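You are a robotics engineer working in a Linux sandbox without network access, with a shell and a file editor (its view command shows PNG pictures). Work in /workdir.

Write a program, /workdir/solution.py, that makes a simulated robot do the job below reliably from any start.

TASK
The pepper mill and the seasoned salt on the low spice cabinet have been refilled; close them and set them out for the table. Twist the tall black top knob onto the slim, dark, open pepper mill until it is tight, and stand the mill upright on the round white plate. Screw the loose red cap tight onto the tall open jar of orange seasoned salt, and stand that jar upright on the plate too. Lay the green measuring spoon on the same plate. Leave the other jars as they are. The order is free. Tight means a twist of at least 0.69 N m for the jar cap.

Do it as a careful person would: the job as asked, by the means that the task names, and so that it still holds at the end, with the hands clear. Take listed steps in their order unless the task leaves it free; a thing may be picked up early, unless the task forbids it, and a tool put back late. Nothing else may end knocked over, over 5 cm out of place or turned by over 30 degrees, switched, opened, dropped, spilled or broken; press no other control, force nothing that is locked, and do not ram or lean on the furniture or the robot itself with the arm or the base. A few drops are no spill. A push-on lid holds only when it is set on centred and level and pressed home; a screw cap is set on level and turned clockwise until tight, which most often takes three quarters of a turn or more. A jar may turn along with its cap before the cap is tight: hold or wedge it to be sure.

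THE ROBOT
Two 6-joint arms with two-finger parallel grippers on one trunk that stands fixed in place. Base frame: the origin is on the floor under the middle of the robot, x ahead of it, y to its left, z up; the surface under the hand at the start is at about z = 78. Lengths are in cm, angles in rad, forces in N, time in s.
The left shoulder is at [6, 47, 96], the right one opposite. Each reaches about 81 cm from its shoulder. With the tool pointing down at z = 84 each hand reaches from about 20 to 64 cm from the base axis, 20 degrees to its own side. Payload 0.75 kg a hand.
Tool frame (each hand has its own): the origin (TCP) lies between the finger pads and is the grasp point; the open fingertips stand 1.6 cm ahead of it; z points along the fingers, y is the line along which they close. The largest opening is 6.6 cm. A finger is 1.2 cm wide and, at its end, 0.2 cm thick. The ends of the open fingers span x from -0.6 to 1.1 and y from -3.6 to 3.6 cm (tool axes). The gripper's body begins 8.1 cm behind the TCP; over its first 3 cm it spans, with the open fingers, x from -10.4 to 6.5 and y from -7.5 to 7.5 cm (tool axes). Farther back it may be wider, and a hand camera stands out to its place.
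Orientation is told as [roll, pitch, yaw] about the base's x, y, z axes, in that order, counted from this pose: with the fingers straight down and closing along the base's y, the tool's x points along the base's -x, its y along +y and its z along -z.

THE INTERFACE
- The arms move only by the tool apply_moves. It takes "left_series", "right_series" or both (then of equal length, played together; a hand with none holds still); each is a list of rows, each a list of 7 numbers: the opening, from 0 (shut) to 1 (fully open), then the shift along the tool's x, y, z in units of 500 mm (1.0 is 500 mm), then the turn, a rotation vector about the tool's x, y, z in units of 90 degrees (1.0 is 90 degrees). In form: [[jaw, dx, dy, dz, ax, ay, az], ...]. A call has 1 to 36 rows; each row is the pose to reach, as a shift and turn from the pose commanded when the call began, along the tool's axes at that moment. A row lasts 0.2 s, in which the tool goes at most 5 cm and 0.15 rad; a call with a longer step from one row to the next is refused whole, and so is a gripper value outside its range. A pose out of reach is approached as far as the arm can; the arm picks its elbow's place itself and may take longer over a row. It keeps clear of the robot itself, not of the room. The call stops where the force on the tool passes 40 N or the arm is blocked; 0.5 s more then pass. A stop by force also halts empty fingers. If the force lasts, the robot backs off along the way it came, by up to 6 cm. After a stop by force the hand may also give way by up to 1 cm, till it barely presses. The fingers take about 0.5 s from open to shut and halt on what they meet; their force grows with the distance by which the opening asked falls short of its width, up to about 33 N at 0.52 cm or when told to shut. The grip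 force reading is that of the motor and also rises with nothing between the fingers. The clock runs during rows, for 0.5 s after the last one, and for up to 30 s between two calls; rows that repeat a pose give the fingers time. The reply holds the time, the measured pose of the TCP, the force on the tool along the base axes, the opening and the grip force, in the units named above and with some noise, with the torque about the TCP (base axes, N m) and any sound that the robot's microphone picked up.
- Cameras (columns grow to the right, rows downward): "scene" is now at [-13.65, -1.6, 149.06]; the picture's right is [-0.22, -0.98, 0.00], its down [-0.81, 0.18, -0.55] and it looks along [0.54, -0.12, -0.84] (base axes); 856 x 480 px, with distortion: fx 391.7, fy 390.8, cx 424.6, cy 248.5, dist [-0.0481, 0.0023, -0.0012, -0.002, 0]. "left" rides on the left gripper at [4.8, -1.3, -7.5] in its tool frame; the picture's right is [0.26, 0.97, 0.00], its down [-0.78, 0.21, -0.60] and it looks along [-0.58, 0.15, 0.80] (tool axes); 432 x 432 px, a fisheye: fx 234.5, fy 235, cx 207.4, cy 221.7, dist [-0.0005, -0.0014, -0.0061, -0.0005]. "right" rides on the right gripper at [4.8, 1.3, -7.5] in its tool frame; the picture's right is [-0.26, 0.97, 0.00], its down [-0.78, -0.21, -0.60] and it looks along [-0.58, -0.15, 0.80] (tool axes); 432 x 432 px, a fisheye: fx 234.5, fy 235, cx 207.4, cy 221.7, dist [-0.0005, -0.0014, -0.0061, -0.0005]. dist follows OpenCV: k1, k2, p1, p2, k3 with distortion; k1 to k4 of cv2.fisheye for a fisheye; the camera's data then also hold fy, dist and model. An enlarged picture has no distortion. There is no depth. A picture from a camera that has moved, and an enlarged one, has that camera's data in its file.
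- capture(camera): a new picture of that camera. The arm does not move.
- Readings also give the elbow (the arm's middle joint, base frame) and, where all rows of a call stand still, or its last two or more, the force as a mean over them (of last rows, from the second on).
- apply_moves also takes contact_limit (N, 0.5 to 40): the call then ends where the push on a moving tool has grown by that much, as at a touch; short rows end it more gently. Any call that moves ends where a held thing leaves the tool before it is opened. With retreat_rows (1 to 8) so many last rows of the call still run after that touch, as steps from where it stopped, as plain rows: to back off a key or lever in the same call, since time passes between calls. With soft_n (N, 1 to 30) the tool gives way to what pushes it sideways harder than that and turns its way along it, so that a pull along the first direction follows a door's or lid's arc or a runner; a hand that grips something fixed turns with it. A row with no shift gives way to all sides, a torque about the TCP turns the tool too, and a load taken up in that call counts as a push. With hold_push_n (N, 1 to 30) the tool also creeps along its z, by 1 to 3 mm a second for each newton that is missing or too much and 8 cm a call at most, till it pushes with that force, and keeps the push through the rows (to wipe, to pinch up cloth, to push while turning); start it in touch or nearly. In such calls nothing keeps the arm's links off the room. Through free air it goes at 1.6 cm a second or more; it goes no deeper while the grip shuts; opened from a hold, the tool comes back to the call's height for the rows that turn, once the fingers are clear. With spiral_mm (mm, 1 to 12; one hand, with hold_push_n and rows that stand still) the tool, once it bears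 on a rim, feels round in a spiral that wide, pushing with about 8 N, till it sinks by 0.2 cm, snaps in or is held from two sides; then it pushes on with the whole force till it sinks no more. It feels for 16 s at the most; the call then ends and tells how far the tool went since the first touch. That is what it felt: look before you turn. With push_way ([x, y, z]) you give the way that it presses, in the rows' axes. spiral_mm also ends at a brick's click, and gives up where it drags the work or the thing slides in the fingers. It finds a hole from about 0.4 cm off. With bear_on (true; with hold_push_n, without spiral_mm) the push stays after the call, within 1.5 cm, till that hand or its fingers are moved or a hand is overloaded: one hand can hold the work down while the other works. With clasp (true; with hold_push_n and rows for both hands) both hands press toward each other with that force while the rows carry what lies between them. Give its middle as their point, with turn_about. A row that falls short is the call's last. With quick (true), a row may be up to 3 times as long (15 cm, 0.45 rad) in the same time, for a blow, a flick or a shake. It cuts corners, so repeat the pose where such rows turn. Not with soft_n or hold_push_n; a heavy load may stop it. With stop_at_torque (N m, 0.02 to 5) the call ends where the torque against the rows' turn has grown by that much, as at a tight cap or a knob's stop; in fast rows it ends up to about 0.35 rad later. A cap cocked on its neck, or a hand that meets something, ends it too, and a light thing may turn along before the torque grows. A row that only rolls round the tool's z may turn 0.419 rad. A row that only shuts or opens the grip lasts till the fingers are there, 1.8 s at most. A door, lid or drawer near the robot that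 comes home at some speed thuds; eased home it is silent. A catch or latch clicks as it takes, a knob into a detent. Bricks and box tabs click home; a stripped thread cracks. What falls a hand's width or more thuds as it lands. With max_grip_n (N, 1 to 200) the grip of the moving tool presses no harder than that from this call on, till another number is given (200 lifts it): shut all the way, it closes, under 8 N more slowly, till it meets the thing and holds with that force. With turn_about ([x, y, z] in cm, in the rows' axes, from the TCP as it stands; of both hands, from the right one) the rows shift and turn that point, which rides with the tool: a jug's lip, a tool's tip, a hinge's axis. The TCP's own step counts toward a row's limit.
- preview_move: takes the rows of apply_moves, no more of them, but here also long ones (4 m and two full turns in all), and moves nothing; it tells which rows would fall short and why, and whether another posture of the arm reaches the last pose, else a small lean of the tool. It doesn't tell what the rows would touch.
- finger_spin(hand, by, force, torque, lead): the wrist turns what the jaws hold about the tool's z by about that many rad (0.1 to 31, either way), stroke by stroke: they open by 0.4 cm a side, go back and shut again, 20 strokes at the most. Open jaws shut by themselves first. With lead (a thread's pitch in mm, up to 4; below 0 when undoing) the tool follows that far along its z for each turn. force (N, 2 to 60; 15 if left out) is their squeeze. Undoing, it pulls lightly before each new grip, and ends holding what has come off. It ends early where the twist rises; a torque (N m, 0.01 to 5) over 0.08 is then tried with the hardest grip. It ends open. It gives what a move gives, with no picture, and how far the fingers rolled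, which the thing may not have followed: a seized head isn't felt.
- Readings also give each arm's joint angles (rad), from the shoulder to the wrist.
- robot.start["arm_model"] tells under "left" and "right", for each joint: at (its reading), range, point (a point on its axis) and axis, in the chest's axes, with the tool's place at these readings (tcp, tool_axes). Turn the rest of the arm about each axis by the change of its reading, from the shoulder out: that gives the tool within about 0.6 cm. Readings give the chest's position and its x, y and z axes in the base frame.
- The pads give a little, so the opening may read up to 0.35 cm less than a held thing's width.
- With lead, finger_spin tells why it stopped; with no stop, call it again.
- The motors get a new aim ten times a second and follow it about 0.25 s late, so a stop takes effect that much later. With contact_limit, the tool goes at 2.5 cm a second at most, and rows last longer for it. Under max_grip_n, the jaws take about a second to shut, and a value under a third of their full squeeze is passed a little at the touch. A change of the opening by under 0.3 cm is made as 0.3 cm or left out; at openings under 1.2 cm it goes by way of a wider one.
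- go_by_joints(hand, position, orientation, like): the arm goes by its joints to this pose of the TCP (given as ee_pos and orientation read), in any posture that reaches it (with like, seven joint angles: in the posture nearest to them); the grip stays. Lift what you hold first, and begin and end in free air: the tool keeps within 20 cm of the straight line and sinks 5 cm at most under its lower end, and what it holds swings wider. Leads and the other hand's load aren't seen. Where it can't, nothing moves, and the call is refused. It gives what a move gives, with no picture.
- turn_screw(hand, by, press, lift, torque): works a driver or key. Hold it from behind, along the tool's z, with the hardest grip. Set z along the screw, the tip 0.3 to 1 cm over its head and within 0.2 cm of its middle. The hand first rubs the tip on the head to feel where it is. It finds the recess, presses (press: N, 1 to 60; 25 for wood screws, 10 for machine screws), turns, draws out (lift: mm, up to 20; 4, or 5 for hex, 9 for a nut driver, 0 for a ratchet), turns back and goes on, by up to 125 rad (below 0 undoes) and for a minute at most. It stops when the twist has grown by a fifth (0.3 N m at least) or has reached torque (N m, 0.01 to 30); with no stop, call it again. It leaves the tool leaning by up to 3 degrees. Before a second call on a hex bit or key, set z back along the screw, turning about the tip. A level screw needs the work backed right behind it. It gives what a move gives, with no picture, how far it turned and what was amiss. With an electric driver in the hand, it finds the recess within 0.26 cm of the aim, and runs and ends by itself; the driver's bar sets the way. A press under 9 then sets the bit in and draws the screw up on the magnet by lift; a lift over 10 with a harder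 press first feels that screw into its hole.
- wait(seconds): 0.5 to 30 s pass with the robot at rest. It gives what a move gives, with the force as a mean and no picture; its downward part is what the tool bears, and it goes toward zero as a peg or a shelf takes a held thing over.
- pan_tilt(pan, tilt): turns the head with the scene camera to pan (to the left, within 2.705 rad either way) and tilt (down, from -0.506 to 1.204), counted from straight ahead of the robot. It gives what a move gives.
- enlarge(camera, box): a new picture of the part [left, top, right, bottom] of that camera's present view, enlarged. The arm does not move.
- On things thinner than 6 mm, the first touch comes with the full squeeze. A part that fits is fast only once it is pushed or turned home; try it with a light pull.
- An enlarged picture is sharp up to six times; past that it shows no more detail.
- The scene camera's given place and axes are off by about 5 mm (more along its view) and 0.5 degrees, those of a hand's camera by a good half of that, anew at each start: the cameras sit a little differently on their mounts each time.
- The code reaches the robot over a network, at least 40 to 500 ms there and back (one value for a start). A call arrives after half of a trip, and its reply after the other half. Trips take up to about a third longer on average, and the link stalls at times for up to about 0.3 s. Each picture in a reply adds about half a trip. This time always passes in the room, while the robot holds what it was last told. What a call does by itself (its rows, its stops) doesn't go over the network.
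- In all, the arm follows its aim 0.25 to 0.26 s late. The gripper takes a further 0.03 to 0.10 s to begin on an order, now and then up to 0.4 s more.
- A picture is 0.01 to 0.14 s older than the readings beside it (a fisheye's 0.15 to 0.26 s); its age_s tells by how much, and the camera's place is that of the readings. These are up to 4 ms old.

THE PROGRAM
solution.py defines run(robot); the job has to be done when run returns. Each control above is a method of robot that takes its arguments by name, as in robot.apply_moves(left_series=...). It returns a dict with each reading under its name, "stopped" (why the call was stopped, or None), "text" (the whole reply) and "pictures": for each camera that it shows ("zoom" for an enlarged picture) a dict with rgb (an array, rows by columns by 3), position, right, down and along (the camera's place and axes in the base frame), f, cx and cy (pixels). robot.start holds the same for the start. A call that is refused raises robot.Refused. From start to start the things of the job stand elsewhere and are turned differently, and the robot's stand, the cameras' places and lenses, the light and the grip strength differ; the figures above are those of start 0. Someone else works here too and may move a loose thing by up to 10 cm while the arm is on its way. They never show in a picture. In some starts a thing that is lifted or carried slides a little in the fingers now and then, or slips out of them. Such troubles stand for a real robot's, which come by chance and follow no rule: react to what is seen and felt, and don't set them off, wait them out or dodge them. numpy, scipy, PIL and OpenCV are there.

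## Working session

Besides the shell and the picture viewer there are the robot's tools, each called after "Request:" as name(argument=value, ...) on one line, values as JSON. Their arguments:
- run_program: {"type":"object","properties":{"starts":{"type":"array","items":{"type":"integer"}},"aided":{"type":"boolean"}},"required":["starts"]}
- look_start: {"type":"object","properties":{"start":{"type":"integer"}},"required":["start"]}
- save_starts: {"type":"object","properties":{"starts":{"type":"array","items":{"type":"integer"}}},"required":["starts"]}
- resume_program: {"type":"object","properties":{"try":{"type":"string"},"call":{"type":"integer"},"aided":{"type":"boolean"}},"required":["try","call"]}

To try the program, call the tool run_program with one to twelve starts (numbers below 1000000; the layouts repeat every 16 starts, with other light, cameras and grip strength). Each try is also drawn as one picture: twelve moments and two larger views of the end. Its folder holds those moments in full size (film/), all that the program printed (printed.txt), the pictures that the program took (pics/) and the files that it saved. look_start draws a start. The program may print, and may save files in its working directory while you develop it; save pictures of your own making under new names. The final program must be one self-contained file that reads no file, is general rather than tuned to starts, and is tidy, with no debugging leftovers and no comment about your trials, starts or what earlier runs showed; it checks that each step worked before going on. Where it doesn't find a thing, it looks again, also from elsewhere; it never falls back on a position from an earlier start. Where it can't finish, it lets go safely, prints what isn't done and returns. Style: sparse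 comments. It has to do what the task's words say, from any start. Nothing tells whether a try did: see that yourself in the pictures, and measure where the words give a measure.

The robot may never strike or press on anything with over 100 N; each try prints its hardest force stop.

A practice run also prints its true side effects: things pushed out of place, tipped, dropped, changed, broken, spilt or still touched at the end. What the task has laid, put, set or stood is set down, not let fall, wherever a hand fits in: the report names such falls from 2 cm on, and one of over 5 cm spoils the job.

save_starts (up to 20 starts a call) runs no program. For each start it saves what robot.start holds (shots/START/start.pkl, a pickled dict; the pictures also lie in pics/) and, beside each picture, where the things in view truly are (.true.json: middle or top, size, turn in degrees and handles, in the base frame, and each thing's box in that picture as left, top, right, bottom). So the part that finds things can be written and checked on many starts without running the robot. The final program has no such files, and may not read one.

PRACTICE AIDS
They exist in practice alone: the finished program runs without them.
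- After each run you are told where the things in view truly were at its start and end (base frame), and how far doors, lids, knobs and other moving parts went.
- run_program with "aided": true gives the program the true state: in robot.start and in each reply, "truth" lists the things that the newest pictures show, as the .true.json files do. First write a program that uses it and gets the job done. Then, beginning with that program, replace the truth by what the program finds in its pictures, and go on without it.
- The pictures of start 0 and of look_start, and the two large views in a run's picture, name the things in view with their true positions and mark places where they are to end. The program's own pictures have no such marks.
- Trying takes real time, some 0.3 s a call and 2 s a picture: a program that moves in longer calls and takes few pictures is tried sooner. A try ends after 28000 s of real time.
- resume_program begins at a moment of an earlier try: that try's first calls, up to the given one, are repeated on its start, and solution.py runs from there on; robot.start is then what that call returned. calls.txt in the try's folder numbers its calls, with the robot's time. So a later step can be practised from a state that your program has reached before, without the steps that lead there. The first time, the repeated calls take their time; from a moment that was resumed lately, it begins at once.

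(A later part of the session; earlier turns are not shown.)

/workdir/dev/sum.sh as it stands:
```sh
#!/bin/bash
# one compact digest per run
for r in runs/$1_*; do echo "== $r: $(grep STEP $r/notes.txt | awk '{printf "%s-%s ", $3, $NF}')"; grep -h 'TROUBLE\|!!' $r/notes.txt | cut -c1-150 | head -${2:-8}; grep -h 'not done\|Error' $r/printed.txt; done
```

Request:
run_program(starts=[500006,500002,500001,700015,700031,700006,700009,700004,700008,700010,700012,700014])

```text
start 500006: the program ran to its end; ended at 740 s after 432 calls; force stops 0; side effects: none; picture: runs/024_start500006/film.png
truly, at the start (base frame, cm): peppercorns jar middle [28.8, -7.5, 84.2], turned 154.0 degrees; dinner plate middle [50.9, 11.8, 79.2], turned 5.0 degrees; seasoned salt jar middle [28.3, 8.9, 86.4], turned 127.0 degrees; teaspoon measure middle [38.1, -19.4, 78.4], turned -99.0 degrees; jar cap middle [45.0, -22.0, 93.5], turned -72.0 degrees; spray cap middle [27.0, -34.0, 97.0], turned -75.0 degrees; meat tenderizer jar middle [45.0, -22.0, 86.1], turned -72.0 degrees; jar cap middle [53.0, -25.4, 94.5], turned -72.0 degrees; jar cap middle [43.0, -36.8, 97.0], turned -72.0 degrees; jar cap middle [28.0, 17.0, 79.1], turned -90.0 degrees; cooking spray can middle [27.0, -34.0, 88.0], turned -75.0 degrees; ranch mix box middle [62.1, -18.3, 103.3], turned -90.0 degrees; jar cap middle [27.0, 2.0, 79.8], turned -90.0 degrees; jar cap middle [30.0, -38.9, 89.5], turned -72.0 degrees; minced onion jar middle [53.0, -25.4, 86.6], turned -72.0 degrees; garlic powder jar middle [63.7, -13.7, 105.6], turned -57.0 degrees
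truly, at the end (base frame, cm): peppercorns jar middle [47.9, 7.7, 84.8], turned 165.0 degrees; dinner plate middle [50.9, 11.8, 79.2], turned 5.0 degrees; seasoned salt jar middle [53.8, 15.0, 87.0], turned 172.0 degrees; teaspoon measure middle [49.7, 11.6, 79.0], turned 141.0 degrees; spray cap middle [27.0, -34.0, 97.0], turned -75.0 degrees; jar cap middle [30.0, -38.9, 89.5], turned -72.0 degrees; cooking spray can middle [27.0, -34.0, 88.0], turned -75.0 degrees; jar cap middle [43.0, -36.8, 97.0], turned -72.0 degrees; jar cap middle [33.0, -43.0, 85.7], turned -72.0 degrees; popcorn salt jar middle [30.0, -38.9, 84.1], turned -72.0 degrees; jar cap middle [45.0, -22.0, 93.5], turned -72.0 degrees; steak seasoning jar middle [43.0, -36.8, 87.9], turned -72.0 degrees; white pepper jar middle [33.0, -43.0, 82.1], turned -72.0 degrees; jar cap middle [53.0, -40.9, 96.5], turned -72.0 degrees; jar cap middle [53.0, -25.4, 94.5], turned -72.0 degrees; meat tenderizer jar middle [45.0, -22.0, 86.1], turned -72.0 degrees
truly, parts that move: wide spice cabinet drawer slides from 0 (shut) to 300 (open) mm: 0 at the start, 0 to 0 on the way, 0 at the end

start 500002: the program ran to its end; ended at 890 s after 507 calls; force stops 0; side effects: none; picture: runs/024_start500002/film.png
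truly, at the start (base frame, cm): peppercorns jar middle [28.2, 1.2, 84.2], turned 153.0 degrees; dinner plate middle [51.0, 5.0, 79.2], turned -90.0 degrees; seasoned salt jar middle [29.4, 14.3, 86.4], turned 171.0 degrees; teaspoon measure middle [34.5, -17.1, 78.4], turned 166.0 degrees; jar cap middle [45.0, -17.0, 93.5], turned -72.0 degrees; spray cap middle [27.0, -29.0, 97.0], turned -75.0 degrees; jar cap middle [28.0, 22.0, 79.1], turned -90.0 degrees; jar cap middle [27.0, 7.0, 79.8], turned -90.0 degrees; meat tenderizer jar middle [45.0, -17.0, 86.1], turned -72.0 degrees; cooking spray can middle [27.0, -29.0, 88.0], turned -75.0 degrees; jar cap middle [43.0, -31.8, 97.0], turned -72.0 degrees; jar cap middle [53.0, -20.4, 94.5], turned -72.0 degrees; celery salt jar middle [63.7, 10.0, 106.0], turned -45.0 degrees; jar cap middle [30.0, -33.9, 89.5], turned -72.0 degrees; jar cap middle [63.7, 10.0, 111.1], turned -45.0 degrees; onion salt jar middle [63.7, 15.1, 120.5], turned -52.0 degrees
truly, at the end (base frame, cm): peppercorns jar middle [54.9, 1.7, 84.8], turned -172.0 degrees; dinner plate middle [51.0, 5.0, 79.2], turned -90.0 degrees; seasoned salt jar middle [47.8, 7.6, 87.0], turned -124.0 degrees; teaspoon measure middle [50.0, 2.5, 79.0], turned -132.0 degrees; spray cap middle [27.0, -29.0, 97.0], turned -75.0 degrees; jar cap middle [30.0, -33.9, 89.5], turned -72.0 degrees; cooking spray can middle [27.0, -29.0, 88.0], turned -75.0 degrees; jar cap middle [43.0, -31.8, 97.0], turned -72.0 degrees; jar cap middle [33.0, -38.0, 85.7], turned -72.0 degrees; popcorn salt jar middle [30.0, -33.9, 84.1], turned -72.0 degrees; white pepper jar middle [33.0, -38.0, 82.1], turned -72.0 degrees; steak seasoning jar middle [43.0, -31.8, 87.9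], turned -72.0 degrees; jar cap middle [45.0, -17.0, 93.5], turned -72.0 degrees; jar cap middle [53.0, -35.9, 96.5], turned -72.0 degrees; jar cap middle [53.0, -20.4, 94.5], turned -72.0 degrees; meat tenderizer jar middle [45.0, -17.0, 86.1], turned -72.0 degrees
truly, parts that move: wide spice cabinet drawer slides from 0 (shut) to 300 (open) mm: 0 at the start, 0 to 0 on the way, 0 at the end

start 500001: the program ran to its end; ended at 860 s after 429 calls; force stops 0; side effects: none; picture: runs/024_start500001/film.png
truly, at the start (base frame, cm): peppercorns jar middle [32.7, -7.7, 84.2], turned -25.0 degrees; dinner plate middle [51.0, -5.0, 79.2], turned -90.0 degrees; seasoned salt jar middle [29.0, 4.6, 86.4], turned -95.0 degrees; teaspoon measure middle [26.0, -23.1, 78.4], turned -66.0 degrees; jar cap middle [28.0, 12.0, 79.1], turned -90.0 degrees; jar cap middle [27.0, -3.0, 79.8], turned -90.0 degrees; jar cap middle [45.0, -27.0, 93.5], turned -72.0 degrees; spray cap middle [27.0, -39.0, 97.0], turned -75.0 degrees; meat tenderizer jar middle [45.0, -27.0, 86.1], turned -72.0 degrees; jar cap middle [53.0, -30.4, 94.5], turned -72.0 degrees; cooking spray can middle [27.0, -39.0, 88.0], turned -75.0 degrees; celery salt jar middle [63.7, 0.0, 106.0], turned -45.0 degrees; jar cap middle [43.0, -41.8, 97.0], turned -72.0 degrees; jar cap middle [63.7, 0.0, 111.1], turned -45.0 degrees; jar cap middle [30.0, -43.9, 89.5], turned -72.0 degrees; jar cap middle [63.7, -5.6, 111.0], turned -48.0 degrees
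truly, at the end (base frame, cm): peppercorns jar middle [52.3, -10.0, 84.8], turned -47.0 degrees; dinner plate middle [51.0, -5.0, 79.2], turned -90.0 degrees; seasoned salt jar middle [48.4, -2.2, 87.0], turned -109.0 degrees; teaspoon measure middle [49.7, -7.5, 79.0], turned -137.0 degrees; spray cap middle [27.0, -39.0, 97.0], turned -75.0 degrees; jar cap middle [30.0, -43.9, 89.5], turned -72.0 degrees; cooking spray can middle [27.0, -39.0, 88.0], turned -75.0 degrees; jar cap middle [43.0, -41.8, 97.0], turned -72.0 degrees; jar cap middle [45.0, -27.0, 93.5], turned -72.0 degrees; popcorn salt jar middle [30.0, -43.9, 84.1], turned -72.0 degrees; jar cap middle [33.0, -48.0, 85.7], turned -72.0 degrees; steak seasoning jar middle [43.0, -41.8, 87.9], turned -72.0 degrees; white pepper jar middle [33.0, -48.0, 82.1], turned -72.0 degrees; jar cap middle [53.0, -30.4, 94.5], turned -72.0 degrees; meat tenderizer jar middle [45.0, -27.0, 86.1], turned -72.0 degrees; jar cap middle [53.0, -45.9, 96.5], turned -72.0 degrees
truly, parts that move: wide spice cabinet drawer slides from 0 (shut) to 300 (open) mm: 0 at the start, 0 to 0 on the way, 0 at the end

start 700015: the program ran to its end; ended at 783 s after 403 calls; force stops 0; side effects: none; picture: runs/024_start700015/film.png
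truly, at the start (base frame, cm): peppercorns jar middle [38.6, 7.6, 84.2], turned -20.0 degrees; dinner plate middle [56.0, 0.0, 79.2], turned -90.0 degrees; seasoned salt jar middle [31.8, 8.2, 86.4], turned 98.0 degrees; teaspoon measure middle [31.7, -20.8, 78.4], turned -99.0 degrees; jar cap middle [32.0, 2.0, 79.8], turned -90.0 degrees; spray cap middle [32.0, -34.0, 97.0], turned -75.0 degrees; jar cap middle [50.0, -22.0, 93.5], turned -72.0 degrees; jar cap middle [33.0, 17.0, 79.1], turned -90.0 degrees; cooking spray can middle [32.0, -34.0, 88.0], turned -75.0 degrees; meat tenderizer jar middle [50.0, -22.0, 86.1], turned -72.0 degrees; jar cap middle [35.0, -38.9, 89.5], turned -72.0 degrees; jar cap middle [58.0, -25.4, 94.5], turned -72.0 degrees; jar cap middle [48.0, -36.8, 97.0], turned -72.0 degrees; popcorn salt jar middle [35.0, -38.9, 84.1], turned -72.0 degrees; minced onion jar middle [58.0, -25.4, 86.6], turned -72.0 degrees; onion salt jar middle [68.7, 10.1, 120.5], turned -52.0 degrees
truly, at the end (base frame, cm): peppercorns jar middle [59.3, -3.6, 84.8], turned -20.0 degrees; dinner plate middle [56.0, 0.0, 79.2], turned -90.0 degrees; seasoned salt jar middle [53.2, 3.1, 87.0], turned 85.0 degrees; teaspoon measure middle [56.0, -1.3, 79.0], turned 43.0 degrees; spray cap middle [32.0, -34.0, 97.0], turned -75.0 degrees; jar cap middle [35.0, -38.9, 89.5], turned -72.0 degrees; cooking spray can middle [32.0, -34.0, 88.0], turned -75.0 degrees; jar cap middle [48.0, -36.8, 97.0], turned -72.0 degrees; popcorn salt jar middle [35.0, -38.9, 84.1], turned -72.0 degrees; jar cap middle [38.0, -43.0, 85.7], turned -72.0 degrees; white pepper jar middle [38.0, -43.0, 82.1], turned -72.0 degrees; jar cap middle [50.0, -22.0, 93.5], turned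 -72.0 degrees; steak seasoning jar middle [48.0, -36.8, 87.9], turned -72.0 degrees; jar cap middle [58.0, -40.9, 96.5], turned -72.0 degrees; meat tenderizer jar middle [50.0, -22.0, 86.1], turned -72.0 degrees; jar cap middle [58.0, -25.4, 94.5], turned -72.0 degrees
truly, parts that move: wide spice cabinet drawer slides from 0 (shut) to 300 (open) mm: 0 at the start, 0 to 0 on the way, 0 at the end

start 700031: the program ran to its end; ended at 672 s after 425 calls; force stops 0; side effects: none; picture: runs/024_start700031/film.png
truly, at the start (base frame, cm): peppercorns jar middle [38.6, 7.6, 84.2], turned -20.0 degrees; dinner plate middle [56.0, 0.0, 79.2], turned -90.0 degrees; seasoned salt jar middle [31.8, 8.2, 86.4], turned 98.0 degrees; teaspoon measure middle [31.7, -20.8, 78.4], turned -99.0 degrees; jar cap middle [33.0, 17.0, 79.1], turned -90.0 degrees; spray cap middle [32.0, -34.0, 97.0], turned -75.0 degrees; jar cap middle [32.0, 2.0, 79.8], turned -90.0 degrees; jar cap middle [50.0, -22.0, 93.5], turned -72.0 degrees; cooking spray can middle [32.0, -34.0, 88.0], turned -75.0 degrees; meat tenderizer jar middle [50.0, -22.0, 86.1], turned -72.0 degrees; jar cap middle [48.0, -36.8, 97.0], turned -72.0 degrees; jar cap middle [35.0, -38.9, 89.5], turned -72.0 degrees; jar cap middle [58.0, -25.4, 94.5], turned -72.0 degrees; popcorn salt jar middle [35.0, -38.9, 84.1], turned -72.0 degrees; jar cap middle [68.7, -13.7, 110.3], turned -57.0 degrees; ranch mix box middle [67.1, -18.3, 103.3], turned -90.0 degrees
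truly, at the end (base frame, cm): peppercorns jar middle [59.5, -3.7, 84.8], turned -20.0 degrees; dinner plate middle [56.0, 0.0, 79.2], turned -90.0 degrees; seasoned salt jar middle [53.2, 3.1, 87.0], turned 83.0 degrees; teaspoon measure middle [55.6, -1.0, 79.0], turned 44.0 degrees; spray cap middle [32.0, -34.0, 97.0], turned -75.0 degrees; jar cap middle [35.0, -38.9, 89.5], turned -72.0 degrees; cooking spray can middle [32.0, -34.0, 88.0], turned -75.0 degrees; jar cap middle [48.0, -36.8, 97.0], turned -72.0 degrees; popcorn salt jar middle [35.0, -38.9, 84.1], turned -72.0 degrees; jar cap middle [38.0, -43.0, 85.7], turned -72.0 degrees; white pepper jar middle [38.0, -43.0, 82.1], turned -72.0 degrees; jar cap middle [50.0, -22.0, 93.5], turned -72.0 degrees; steak seasoning jar middle [48.0, -36.8, 87.9], turned -72.0 degrees; jar cap middle [58.0, -40.9, 96.5], turned -72.0 degrees; meat tenderizer jar middle [50.0, -22.0, 86.1], turned -72.0 degrees; jar cap middle [58.0, -25.4, 94.5], turned -72.0 degrees
truly, parts that move: wide spice cabinet drawer slides from 0 (shut) to 300 (open) mm: 0 at the start, 0 to 0 on the way, 0 at the end

start 700006: the program ran to its end; ended at 757 s after 447 calls; force stops 0; side effects: none; picture: runs/024_start700006/film.png
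truly, at the start (base frame, cm): peppercorns jar middle [28.8, -7.5, 84.2], turned 154.0 degrees; dinner plate middle [50.9, 11.8, 79.2], turned 5.0 degrees; seasoned salt jar middle [28.3, 8.9, 86.4], turned 127.0 degrees; teaspoon measure middle [38.1, -19.4, 78.4], turned -99.0 degrees; jar cap middle [45.0, -22.0, 93.5], turned -72.0 degrees; jar cap middle [28.0, 17.0, 79.1], turned -90.0 degrees; spray cap middle [27.0, -34.0, 97.0], turned -75.0 degrees; jar cap middle [27.0, 2.0, 79.8], turned -90.0 degrees; meat tenderizer jar middle [45.0, -22.0, 86.1], turned -72.0 degrees; celery salt jar middle [63.7, 5.0, 106.0], turned -45.0 degrees; jar cap middle [53.0, -25.4, 94.5], turned -72.0 degrees; jar cap middle [63.7, 5.0, 111.1], turned -45.0 degrees; cooking spray can middle [27.0, -34.0, 88.0], turned -75.0 degrees; jar cap middle [43.0, -36.8, 97.0], turned -72.0 degrees; onion salt jar middle [63.7, 10.1, 120.5], turned -52.0 degrees; bay leaves jar middle [63.7, -0.6, 106.0], turned -48.0 degrees
truly, at the end (base frame, cm): peppercorns jar middle [47.9, 7.6, 84.8], turned 174.0 degrees; dinner plate middle [50.9, 11.8, 79.2], turned 5.0 degrees; seasoned salt jar middle [53.5, 15.0, 87.0], turned 127.0 degrees; teaspoon measure middle [49.8, 11.6, 79.0], turned 141.0 degrees; spray cap middle [27.0, -34.0, 97.0], turned -75.0 degrees; jar cap middle [30.0, -38.9, 89.5], turned -72.0 degrees; cooking spray can middle [27.0, -34.0, 88.0], turned -75.0 degrees; jar cap middle [43.0, -36.8, 97.0], turned -72.0 degrees; jar cap middle [33.0, -43.0, 85.7], turned -72.0 degrees; popcorn salt jar middle [30.0, -38.9, 84.1], turned -72.0 degrees; jar cap middle [45.0, -22.0, 93.5], turned -72.0 degrees; steak seasoning jar middle [43.0, -36.8, 87.9], turned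 -72.0 degrees; white pepper jar middle [33.0, -43.0, 82.1], turned -72.0 degrees; jar cap middle [53.0, -40.9, 96.5], turned -72.0 degrees; jar cap middle [53.0, -25.4, 94.5], turned -72.0 degrees; meat tenderizer jar middle [45.0, -22.0, 86.1], turned -72.0 degrees
truly, parts that move: wide spice cabinet drawer slides from 0 (shut) to 300 (open) mm: 0 at the start, 0 to 0 on the way, 0 at the end

start 700009: the program ran to its end; ended at 681 s after 412 calls; force stops 0; side effects: none; picture: runs/024_start700009/film.png
truly, at the start (base frame, cm): peppercorns jar middle [33.6, -12.0, 84.2], turned 63.0 degrees; dinner plate middle [51.0, -5.0, 79.2], turned -90.0 degrees; seasoned salt jar middle [29.2, 4.3, 86.4], turned -29.0 degrees; teaspoon measure middle [25.8, -12.7, 78.4], turned -70.0 degrees; jar cap middle [45.0, -27.0, 93.5], turned -72.0 degrees; spray cap middle [27.0, -39.0, 97.0], turned -75.0 degrees; jar cap middle [53.0, -30.4, 94.5], turned -72.0 degrees; jar cap middle [43.0, -41.8, 97.0], turned -72.0 degrees; meat tenderizer jar middle [45.0, -27.0, 86.1], turned -72.0 degrees; jar cap middle [28.0, 12.0, 79.1], turned -90.0 degrees; cooking spray can middle [27.0, -39.0, 88.0], turned -75.0 degrees; ranch mix box middle [62.1, -23.4, 103.3], turned -90.0 degrees; jar cap middle [30.0, -43.9, 89.5], turned -72.0 degrees; minced onion jar middle [53.0, -30.4, 86.6], turned -72.0 degrees; steak seasoning jar middle [43.0, -41.8, 87.9], turned -72.0 degrees; gravy mix box middle [62.3, -27.8, 102.7], turned -90.0 degrees
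truly, at the end (base frame, cm): peppercorns jar middle [52.4, -9.9, 84.8], turned 34.0 degrees; dinner plate middle [51.0, -5.0, 79.2], turned -90.0 degrees; seasoned salt jar middle [48.4, -2.1, 87.0], turned -46.0 degrees; teaspoon measure middle [51.1, -6.1, 79.0], turned 43.0 degrees; spray cap middle [27.0, -39.0, 97.0], turned -75.0 degrees; jar cap middle [30.0, -43.9, 89.5], turned -72.0 degrees; cooking spray can middle [27.0, -39.0, 88.0], turned -75.0 degrees; jar cap middle [43.0, -41.8, 97.0], turned -72.0 degrees; jar cap middle [45.0, -27.0, 93.5], turned -72.0 degrees; popcorn salt jar middle [30.0, -43.9, 84.1], turned -72.0 degrees; jar cap middle [33.0, -48.0, 85.7], turned -72.0 degrees; steak seasoning jar middle [43.0, -41.8, 87.9], turned -72.0 degrees; white pepper jar middle [33.0, -48.0, 82.1], turned -72.0 degrees; jar cap middle [53.0, -30.4, 94.5], turned -72.0 degrees; meat tenderizer jar middle [45.0, -27.0, 86.1], turned -72.0 degrees; jar cap middle [53.0, -45.9, 96.5], turned -72.0 degrees
truly, parts that move: wide spice cabinet drawer slides from 0 (shut) to 300 (open) mm: 0 at the start, 0 to 0 on the way, 0 at the end

start 700004: the program ran to its end; ended at 638 s after 396 calls; force stops 0; side effects: none; picture: runs/024_start700004/film.png
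truly, at the start (base frame, cm): peppercorns jar middle [25.9, -10.2, 84.2], turned 71.0 degrees; dinner plate middle [51.0, -5.0, 79.2], turned -90.0 degrees; seasoned salt jar middle [40.2, 13.9, 86.4], turned 32.0 degrees; teaspoon measure middle [24.6, -24.9, 78.4], turned 100.0 degrees; jar cap middle [45.0, -27.0, 93.5], turned -72.0 degrees; spray cap middle [27.0, -39.0, 97.0], turned -75.0 degrees; meat tenderizer jar middle [45.0, -27.0, 86.1], turned -72.0 degrees; jar cap middle [53.0, -30.4, 94.5], turned -72.0 degrees; jar cap middle [43.0, -41.8, 97.0], turned -72.0 degrees; cooking spray can middle [27.0, -39.0, 88.0], turned -75.0 degrees; jar cap middle [27.0, -3.0, 79.8], turned -90.0 degrees; jar cap middle [28.0, 12.0, 79.1], turned -90.0 degrees; jar cap middle [30.0, -43.9, 89.5], turned -72.0 degrees; ranch mix box middle [62.1, -23.4, 103.3], turned -90.0 degrees; minced onion jar middle [53.0, -30.4, 86.6], turned -72.0 degrees; steak seasoning jar middle [43.0, -41.8, 87.9], turned -72.0 degrees
truly, at the end (base frame, cm): peppercorns jar middle [52.6, -9.8, 84.8], turned 11.0 degrees; dinner plate middle [51.0, -5.0, 79.2], turned -90.0 degrees; seasoned salt jar middle [47.9, -2.0, 87.0], turned 4.0 degrees; teaspoon measure middle [51.0, -6.3, 79.0], turned -137.0 degrees; spray cap middle [27.0, -39.0, 97.0], turned -75.0 degrees; jar cap middle [30.0, -43.9, 89.5], turned -72.0 degrees; cooking spray can middle [27.0, -39.0, 88.0], turned -75.0 degrees; jar cap middle [43.0, -41.8, 97.0], turned -72.0 degrees; jar cap middle [45.0, -27.0, 93.5], turned -72.0 degrees; popcorn salt jar middle [30.0, -43.9, 84.1], turned -72.0 degrees; jar cap middle [33.0, -48.0, 85.7], turned -72.0 degrees; steak seasoning jar middle [43.0, -41.8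, 87.9], turned -72.0 degrees; white pepper jar middle [33.0, -48.0, 82.1], turned -72.0 degrees; jar cap middle [53.0, -30.4, 94.5], turned -72.0 degrees; meat tenderizer jar middle [45.0, -27.0, 86.1], turned -72.0 degrees; jar cap middle [53.0, -45.9, 96.5], turned -72.0 degrees
truly, parts that move: wide spice cabinet drawer slides from 0 (shut) to 300 (open) mm: 0 at the start, 0 to 0 on the way, 0 at the end

start 700008: the program ran to its end; ended at 672 s after 397 calls; force stops 0; side effects: none; picture: runs/024_start700008/film.png
truly, at the start (base frame, cm): peppercorns jar middle [33.6, -8.6, 84.2], turned -87.0 degrees; dinner plate middle [51.0, 0.0, 79.2], turned -90.0 degrees; seasoned salt jar middle [34.0, 10.0, 86.4], turned -90.0 degrees; teaspoon measure middle [27.8, -22.8, 78.4], turned 15.0 degrees; jar cap middle [45.0, -22.0, 93.5], turned -72.0 degrees; spray cap middle [27.0, -34.0, 97.0], turned -75.0 degrees; jar cap middle [27.0, 2.0, 79.8], turned -90.0 degrees; jar cap middle [28.0, 17.0, 79.1], turned -90.0 degrees; meat tenderizer jar middle [45.0, -22.0, 86.1], turned -72.0 degrees; cooking spray can middle [27.0, -34.0, 88.0], turned -75.0 degrees; jar cap middle [53.0, -25.4, 94.5], turned -72.0 degrees; jar cap middle [43.0, -36.8, 97.0], turned -72.0 degrees; jar cap middle [30.0, -38.9, 89.5], turned -72.0 degrees; minced onion jar middle [53.0, -25.4, 86.6], turned -72.0 degrees; ranch mix box middle [62.1, -18.3, 103.3], turned -90.0 degrees; steak seasoning jar middle [43.0, -36.8, 87.9], turned -72.0 degrees
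truly, at the end (base frame, cm): peppercorns jar middle [52.6, -4.7, 84.8], turned -124.0 degrees; dinner plate middle [51.0, 0.0, 79.2], turned -90.0 degrees; seasoned salt jar middle [48.0, 2.8, 87.0], turned -89.0 degrees; teaspoon measure middle [51.0, -1.4, 79.0], turned -134.0 degrees; spray cap middle [27.0, -34.0, 97.0], turned -75.0 degrees; jar cap middle [30.0, -38.9, 89.5], turned -72.0 degrees; cooking spray can middle [27.0, -34.0, 88.0], turned -75.0 degrees; jar cap middle [43.0, -36.8, 97.0], turned -72.0 degrees; jar cap middle [33.0, -43.0, 85.7], turned -72.0 degrees; popcorn salt jar middle [30.0, -38.9, 84.1], turned -72.0 degrees; jar cap middle [45.0, -22.0, 93.5], turned -72.0 degrees; steak seasoning jar middle [43.0, -36.8, 87.9], turned -72.0 degrees; white pepper jar middle [33.0, -43.0, 82.1], turned -72.0 degrees; jar cap middle [53.0, -40.9, 96.5], turned -72.0 degrees; jar cap middle [53.0, -25.4, 94.5], turned -72.0 degrees; meat tenderizer jar middle [45.0, -22.0, 86.1], turned -72.0 degrees
the spoon slipped out of the right hand

start 700010: the program ran to its end; ended at 650 s after 421 calls; force stops 0; side effects: none; picture: runs/024_start700010/film.png
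truly, at the start (base frame, cm): peppercorns jar middle [27.2, -6.5, 84.2], turned -29.0 degrees; dinner plate middle [51.0, 0.0, 79.2], turned -90.0 degrees; seasoned salt jar middle [38.9, 18.1, 86.4], turned -93.0 degrees; teaspoon measure middle [32.5, -18.7, 78.4], turned -102.0 degrees; jar cap middle [45.0, -22.0, 93.5], turned -72.0 degrees; spray cap middle [27.0, -34.0, 97.0], turned -75.0 degrees; meat tenderizer jar middle [45.0, -22.0, 86.1], turned -72.0 degrees; jar cap middle [53.0, -25.4, 94.5], turned -72.0 degrees; jar cap middle [43.0, -36.8, 97.0], turned -72.0 degrees; jar cap middle [27.0, 2.0, 79.8], turned -90.0 degrees; ranch mix box middle [62.1, -18.4, 103.3], turned -90.0 degrees; cooking spray can middle [27.0, -34.0, 88.0], turned -75.0 degrees; garlic powder jar middle [63.7, -13.8, 105.6], turned -57.0 degrees; minced onion jar middle [53.0, -25.4, 86.6], turned -72.0 degrees; jar cap middle [63.7, -13.8, 110.3], turned -57.0 degrees; gravy mix box middle [62.3, -22.8, 102.7], turned -90.0 degrees
truly, at the end (base frame, cm): peppercorns jar middle [54.7, -3.6, 84.8], turned -117.0 degrees; dinner plate middle [51.0, 0.0, 79.2], turned -90.0 degrees; seasoned salt jar middle [48.1, 2.8, 87.0], turned -92.0 degrees; teaspoon measure middle [51.1, -1.2, 79.0], turned 46.0 degrees; spray cap middle [27.0, -34.0, 97.0], turned -75.0 degrees; jar cap middle [30.0, -38.9, 89.5], turned -72.0 degrees; cooking spray can middle [27.0, -34.0, 88.0], turned -75.0 degrees; jar cap middle [43.0, -36.8, 97.0], turned -72.0 degrees; jar cap middle [33.0, -43.0, 85.7], turned -72.0 degrees; popcorn salt jar middle [30.0, -38.9, 84.1], turned -72.0 degrees; jar cap middle [45.0, -22.0, 93.5], turned -72.0 degrees; steak seasoning jar middle [43.0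, -36.8, 87.9], turned -72.0 degrees; white pepper jar middle [33.0, -43.0, 82.1], turned -72.0 degrees; jar cap middle [53.0, -40.9, 96.5], turned -72.0 degrees; jar cap middle [53.0, -25.4, 94.5], turned -72.0 degrees; meat tenderizer jar middle [45.0, -22.0, 86.1], turned -72.0 degrees
truly, parts that move: wide spice cabinet drawer slides from 0 (shut) to 300 (open) mm: 0 at the start, 0 to 0 on the way, 0 at the end

start 700012: the program ran to its end; ended at 608 s after 383 calls; force stops 0; side effects: none; picture: runs/024_start700012/film.png
truly, at the start (base frame, cm): peppercorns jar middle [28.7, -10.8, 84.2], turned 31.0 degrees; dinner plate middle [51.0, -5.0, 79.2], turned -90.0 degrees; seasoned salt jar middle [36.1, 14.1, 86.4], turned -64.0 degrees; teaspoon measure middle [25.2, -21.9, 78.3], turned 22.0 degrees; jar cap middle [45.0, -27.0, 93.5], turned -72.0 degrees; spray cap middle [27.0, -39.0, 97.0], turned -75.0 degrees; jar cap middle [28.0, 12.0, 79.1], turned -90.0 degrees; meat tenderizer jar middle [45.0, -27.0, 86.1], turned -72.0 degrees; jar cap middle [53.0, -30.4, 94.5], turned -72.0 degrees; jar cap middle [27.0, -3.0, 79.8], turned -90.0 degrees; jar cap middle [43.0, -41.8, 97.0], turned -72.0 degrees; cooking spray can middle [27.0, -39.0, 88.0], turned -75.0 degrees; jar cap middle [30.0, -43.9, 89.5], turned -72.0 degrees; ranch mix box middle [62.1, -23.3, 103.3], turned -90.0 degrees; celery salt jar middle [63.7, 0.0, 106.0], turned -45.0 degrees; minced onion jar middle [53.0, -30.4, 86.6], turned -72.0 degrees
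truly, at the end (base frame, cm): peppercorns jar middle [54.3, -8.5, 84.8], turned -56.0 degrees; dinner plate middle [51.1, -5.1, 79.2], turned -90.0 degrees; seasoned salt jar middle [48.3, -1.7, 87.0], turned -83.0 degrees; teaspoon measure middle [50.9, -6.2, 79.0], turned 42.0 degrees; spray cap middle [27.0, -39.0, 97.0], turned -75.0 degrees; jar cap middle [30.0, -43.9, 89.5], turned -72.0 degrees; cooking spray can middle [27.0, -39.0, 88.0], turned -75.0 degrees; jar cap middle [43.0, -41.8, 97.0], turned -72.0 degrees; jar cap middle [45.0, -27.0, 93.5], turned -72.0 degrees; popcorn salt jar middle [30.0, -43.9, 84.1], turned -72.0 degrees; jar cap middle [33.0, -48.0, 85.7], turned -72.0 degrees; steak seasoning jar middle [43.0, -41.8, 87.9], turned -72.0 degrees; meat tenderizer jar middle [45.0, -27.0, 86.1], turned -72.0 degrees; jar cap middle [53.0, -30.4, 94.5], turned -72.0 degrees; jar cap middle [53.0, -45.9, 96.5], turned -72.0 degrees; minced onion jar middle [53.0, -30.4, 86.6], turned -72.0 degrees
truly, parts that move: wide spice cabinet drawer slides from 0 (shut) to 300 (open) mm: 0 at the start, 0 to 0 on the way, 0 at the end

start 700014: the program ran to its end; ended at 706 s after 373 calls; force stops 0; side effects: none; picture: runs/024_start700014/film.png
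truly, at the start (base frame, cm): peppercorns jar middle [29.8, -4.1, 84.2], turned 58.0 degrees; dinner plate middle [51.0, 0.0, 79.2], turned -90.0 degrees; seasoned salt jar middle [36.0, 18.3, 86.4], turned -160.0 degrees; teaspoon measure middle [27.0, -18.5, 78.4], turned -36.0 degrees; jar cap middle [45.0, -22.0, 93.5], turned -72.0 degrees; jar cap middle [28.0, 17.0, 79.1], turned -90.0 degrees; spray cap middle [27.0, -34.0, 97.0], turned -75.0 degrees; jar cap middle [27.0, 2.0, 79.8], turned -90.0 degrees; meat tenderizer jar middle [45.0, -22.0, 86.1], turned -72.0 degrees; celery salt jar middle [63.7, 5.0, 106.0], turned -45.0 degrees; jar cap middle [53.0, -25.4, 94.5], turned -72.0 degrees; cooking spray can middle [27.0, -34.0, 88.0], turned -75.0 degrees; jar cap middle [63.7, 5.0, 111.1], turned -45.0 degrees; jar cap middle [43.0, -36.8, 97.0], turned -72.0 degrees; bay leaves jar middle [63.7, -0.6, 106.0], turned -48.0 degrees; onion salt jar middle [63.7, 10.1, 120.5], turned -52.0 degrees
truly, at the end (base frame, cm): peppercorns jar middle [54.8, -3.4, 84.8], turned 67.0 degrees; dinner plate middle [51.0, 0.0, 79.2], turned -90.0 degrees; seasoned salt jar middle [48.1, 2.8, 87.0], turned -160.0 degrees; teaspoon measure middle [51.1, -1.1, 79.0], turned 47.0 degrees; spray cap middle [27.0, -34.0, 97.0], turned -75.0 degrees; jar cap middle [30.0, -38.9, 89.5], turned -72.0 degrees; cooking spray can middle [27.0, -34.0, 88.0], turned -75.0 degrees; jar cap middle [43.0, -36.8, 97.0], turned -72.0 degrees; jar cap middle [33.0, -43.0, 85.7], turned -72.0 degrees; popcorn salt jar middle [30.0, -38.9, 84.1], turned -72.0 degrees; jar cap middle [45.0, -22.0, 93.5], turned -72.0 degrees; steak seasoning jar middle [43.0, -36.8, 87.9],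 turned -72.0 degrees; white pepper jar middle [33.0, -43.0, 82.1], turned -72.0 degrees; jar cap middle [53.0, -40.9, 96.5], turned -72.0 degrees; jar cap middle [53.0, -25.4, 94.5], turned -72.0 degrees; meat tenderizer jar middle [45.0, -22.0, 86.1], turned -72.0 degrees
```

```bash
cd /workdir; ls runs | tail -3; dev/sum.sh 024 4; grep -h SLID runs/024_*/notes.txt; echo; for r in runs/024_*; do echo "$(basename $r): $(grep -h '^  -> True\|^  -> False' $r/notes.txt | sed 's/\[.* \([0-9.]\+ \+[0-9.]\+ \+[0-9.]\+\) *\]/\1/' | tr '\n' ' ')"; done
```

```text
024_start700014
024_start700015
024_start700031
== runs/024_start500001: lay-spoon move-jar close-jar tighten-jar stand-jar close-mill tighten-mill stand-mill 
== runs/024_start500002: lay-spoon move-jar close-jar close-mill tighten-mill stand-mill move-jar tighten-jar stand-jar 
== runs/024_start500006: move-jar close-jar close-mill tighten-mill tighten-jar move-spoon lay-spoon stand-mill stand-jar 
== runs/024_start700004: lay-spoon close-jar close-mill tighten-mill stand-mill tighten-jar stand-jar 
== runs/024_start700006: move-jar close-jar close-mill tighten-mill tighten-jar move-spoon lay-spoon stand-mill stand-jar 
== runs/024_start700008: lay-spoon close-jar close-mill tighten-jar move-spoon lay-spoon stand-jar tighten-mill stand-mill 
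  !! 138.1 apply_moves stopped in row 7 (right hand): the held thing left the tool; the commanded pose is now the measured one
TROUBLE 139.2 the spoon slipped out of the right hand
== runs/024_start700009: lay-spoon close-mill move-jar close-jar tighten-jar stand-jar tighten-mill stand-mill 
== runs/024_start700010: lay-spoon close-jar close-mill tighten-mill stand-mill tighten-jar stand-jar 
== runs/024_start700012: lay-spoon close-jar close-mill tighten-mill stand-mill tighten-jar stand-jar 
== runs/024_start700014: lay-spoon close-jar close-mill tighten-mill stand-mill tighten-jar stand-jar 
== runs/024_start700015: lay-spoon close-jar tighten-jar stand-jar close-mill tighten-mill stand-mill 
== runs/024_start700031: lay-spoon close-jar tighten-jar stand-jar close-mill tighten-mill stand-mill 
  SLID salt jar 1.3 
  SLID pepper mill 0.9 

024_start500001:   -> True 282 0.82 0.96 1.06    -> True 281 0.47 0.66 0.78  
024_start500002:   -> True 300 0.49 0.43 0.28    -> True 265 0.79  0.92  1.07  
024_start500006:   -> True 289 0.6  0.61 0.33    -> True 263 0.85 0.95 1.06  
024_start700004:   -> True 283 0.52 0.53 0.56    -> True 263 0.82 0.99 1.06  
024_start700006:   -> True 283 0.67 0.7  0.6    -> True 265 0.93 1.   1.16  
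024_start700008:   -> True 265 0.81 0.98 1.2    -> True 287 0.52 0.48 0.38  
024_start700009:   -> True 268 0.85 0.95 1.05    -> True 286 0.39 0.38 0.64  
024_start700010:   -> True 285 0.4  0.3  0.52    -> True 260 0.65 0.78 1.  
024_start700012:   -> True 290 0.69 0.68 0.68    -> True 268 0.8  0.97 1.05  
024_start700014:   -> True 283 0.62 0.63 0.58    -> True 266 0.89 0.96 1.09  
024_start700015:   -> True 264 0.86  0.93  1.1    -> True 274 0.34 0.39 0.83  
024_start700031:   -> True 265 0.77 0.96 1.01    -> True 300 0.66 0.61 0.77  
```

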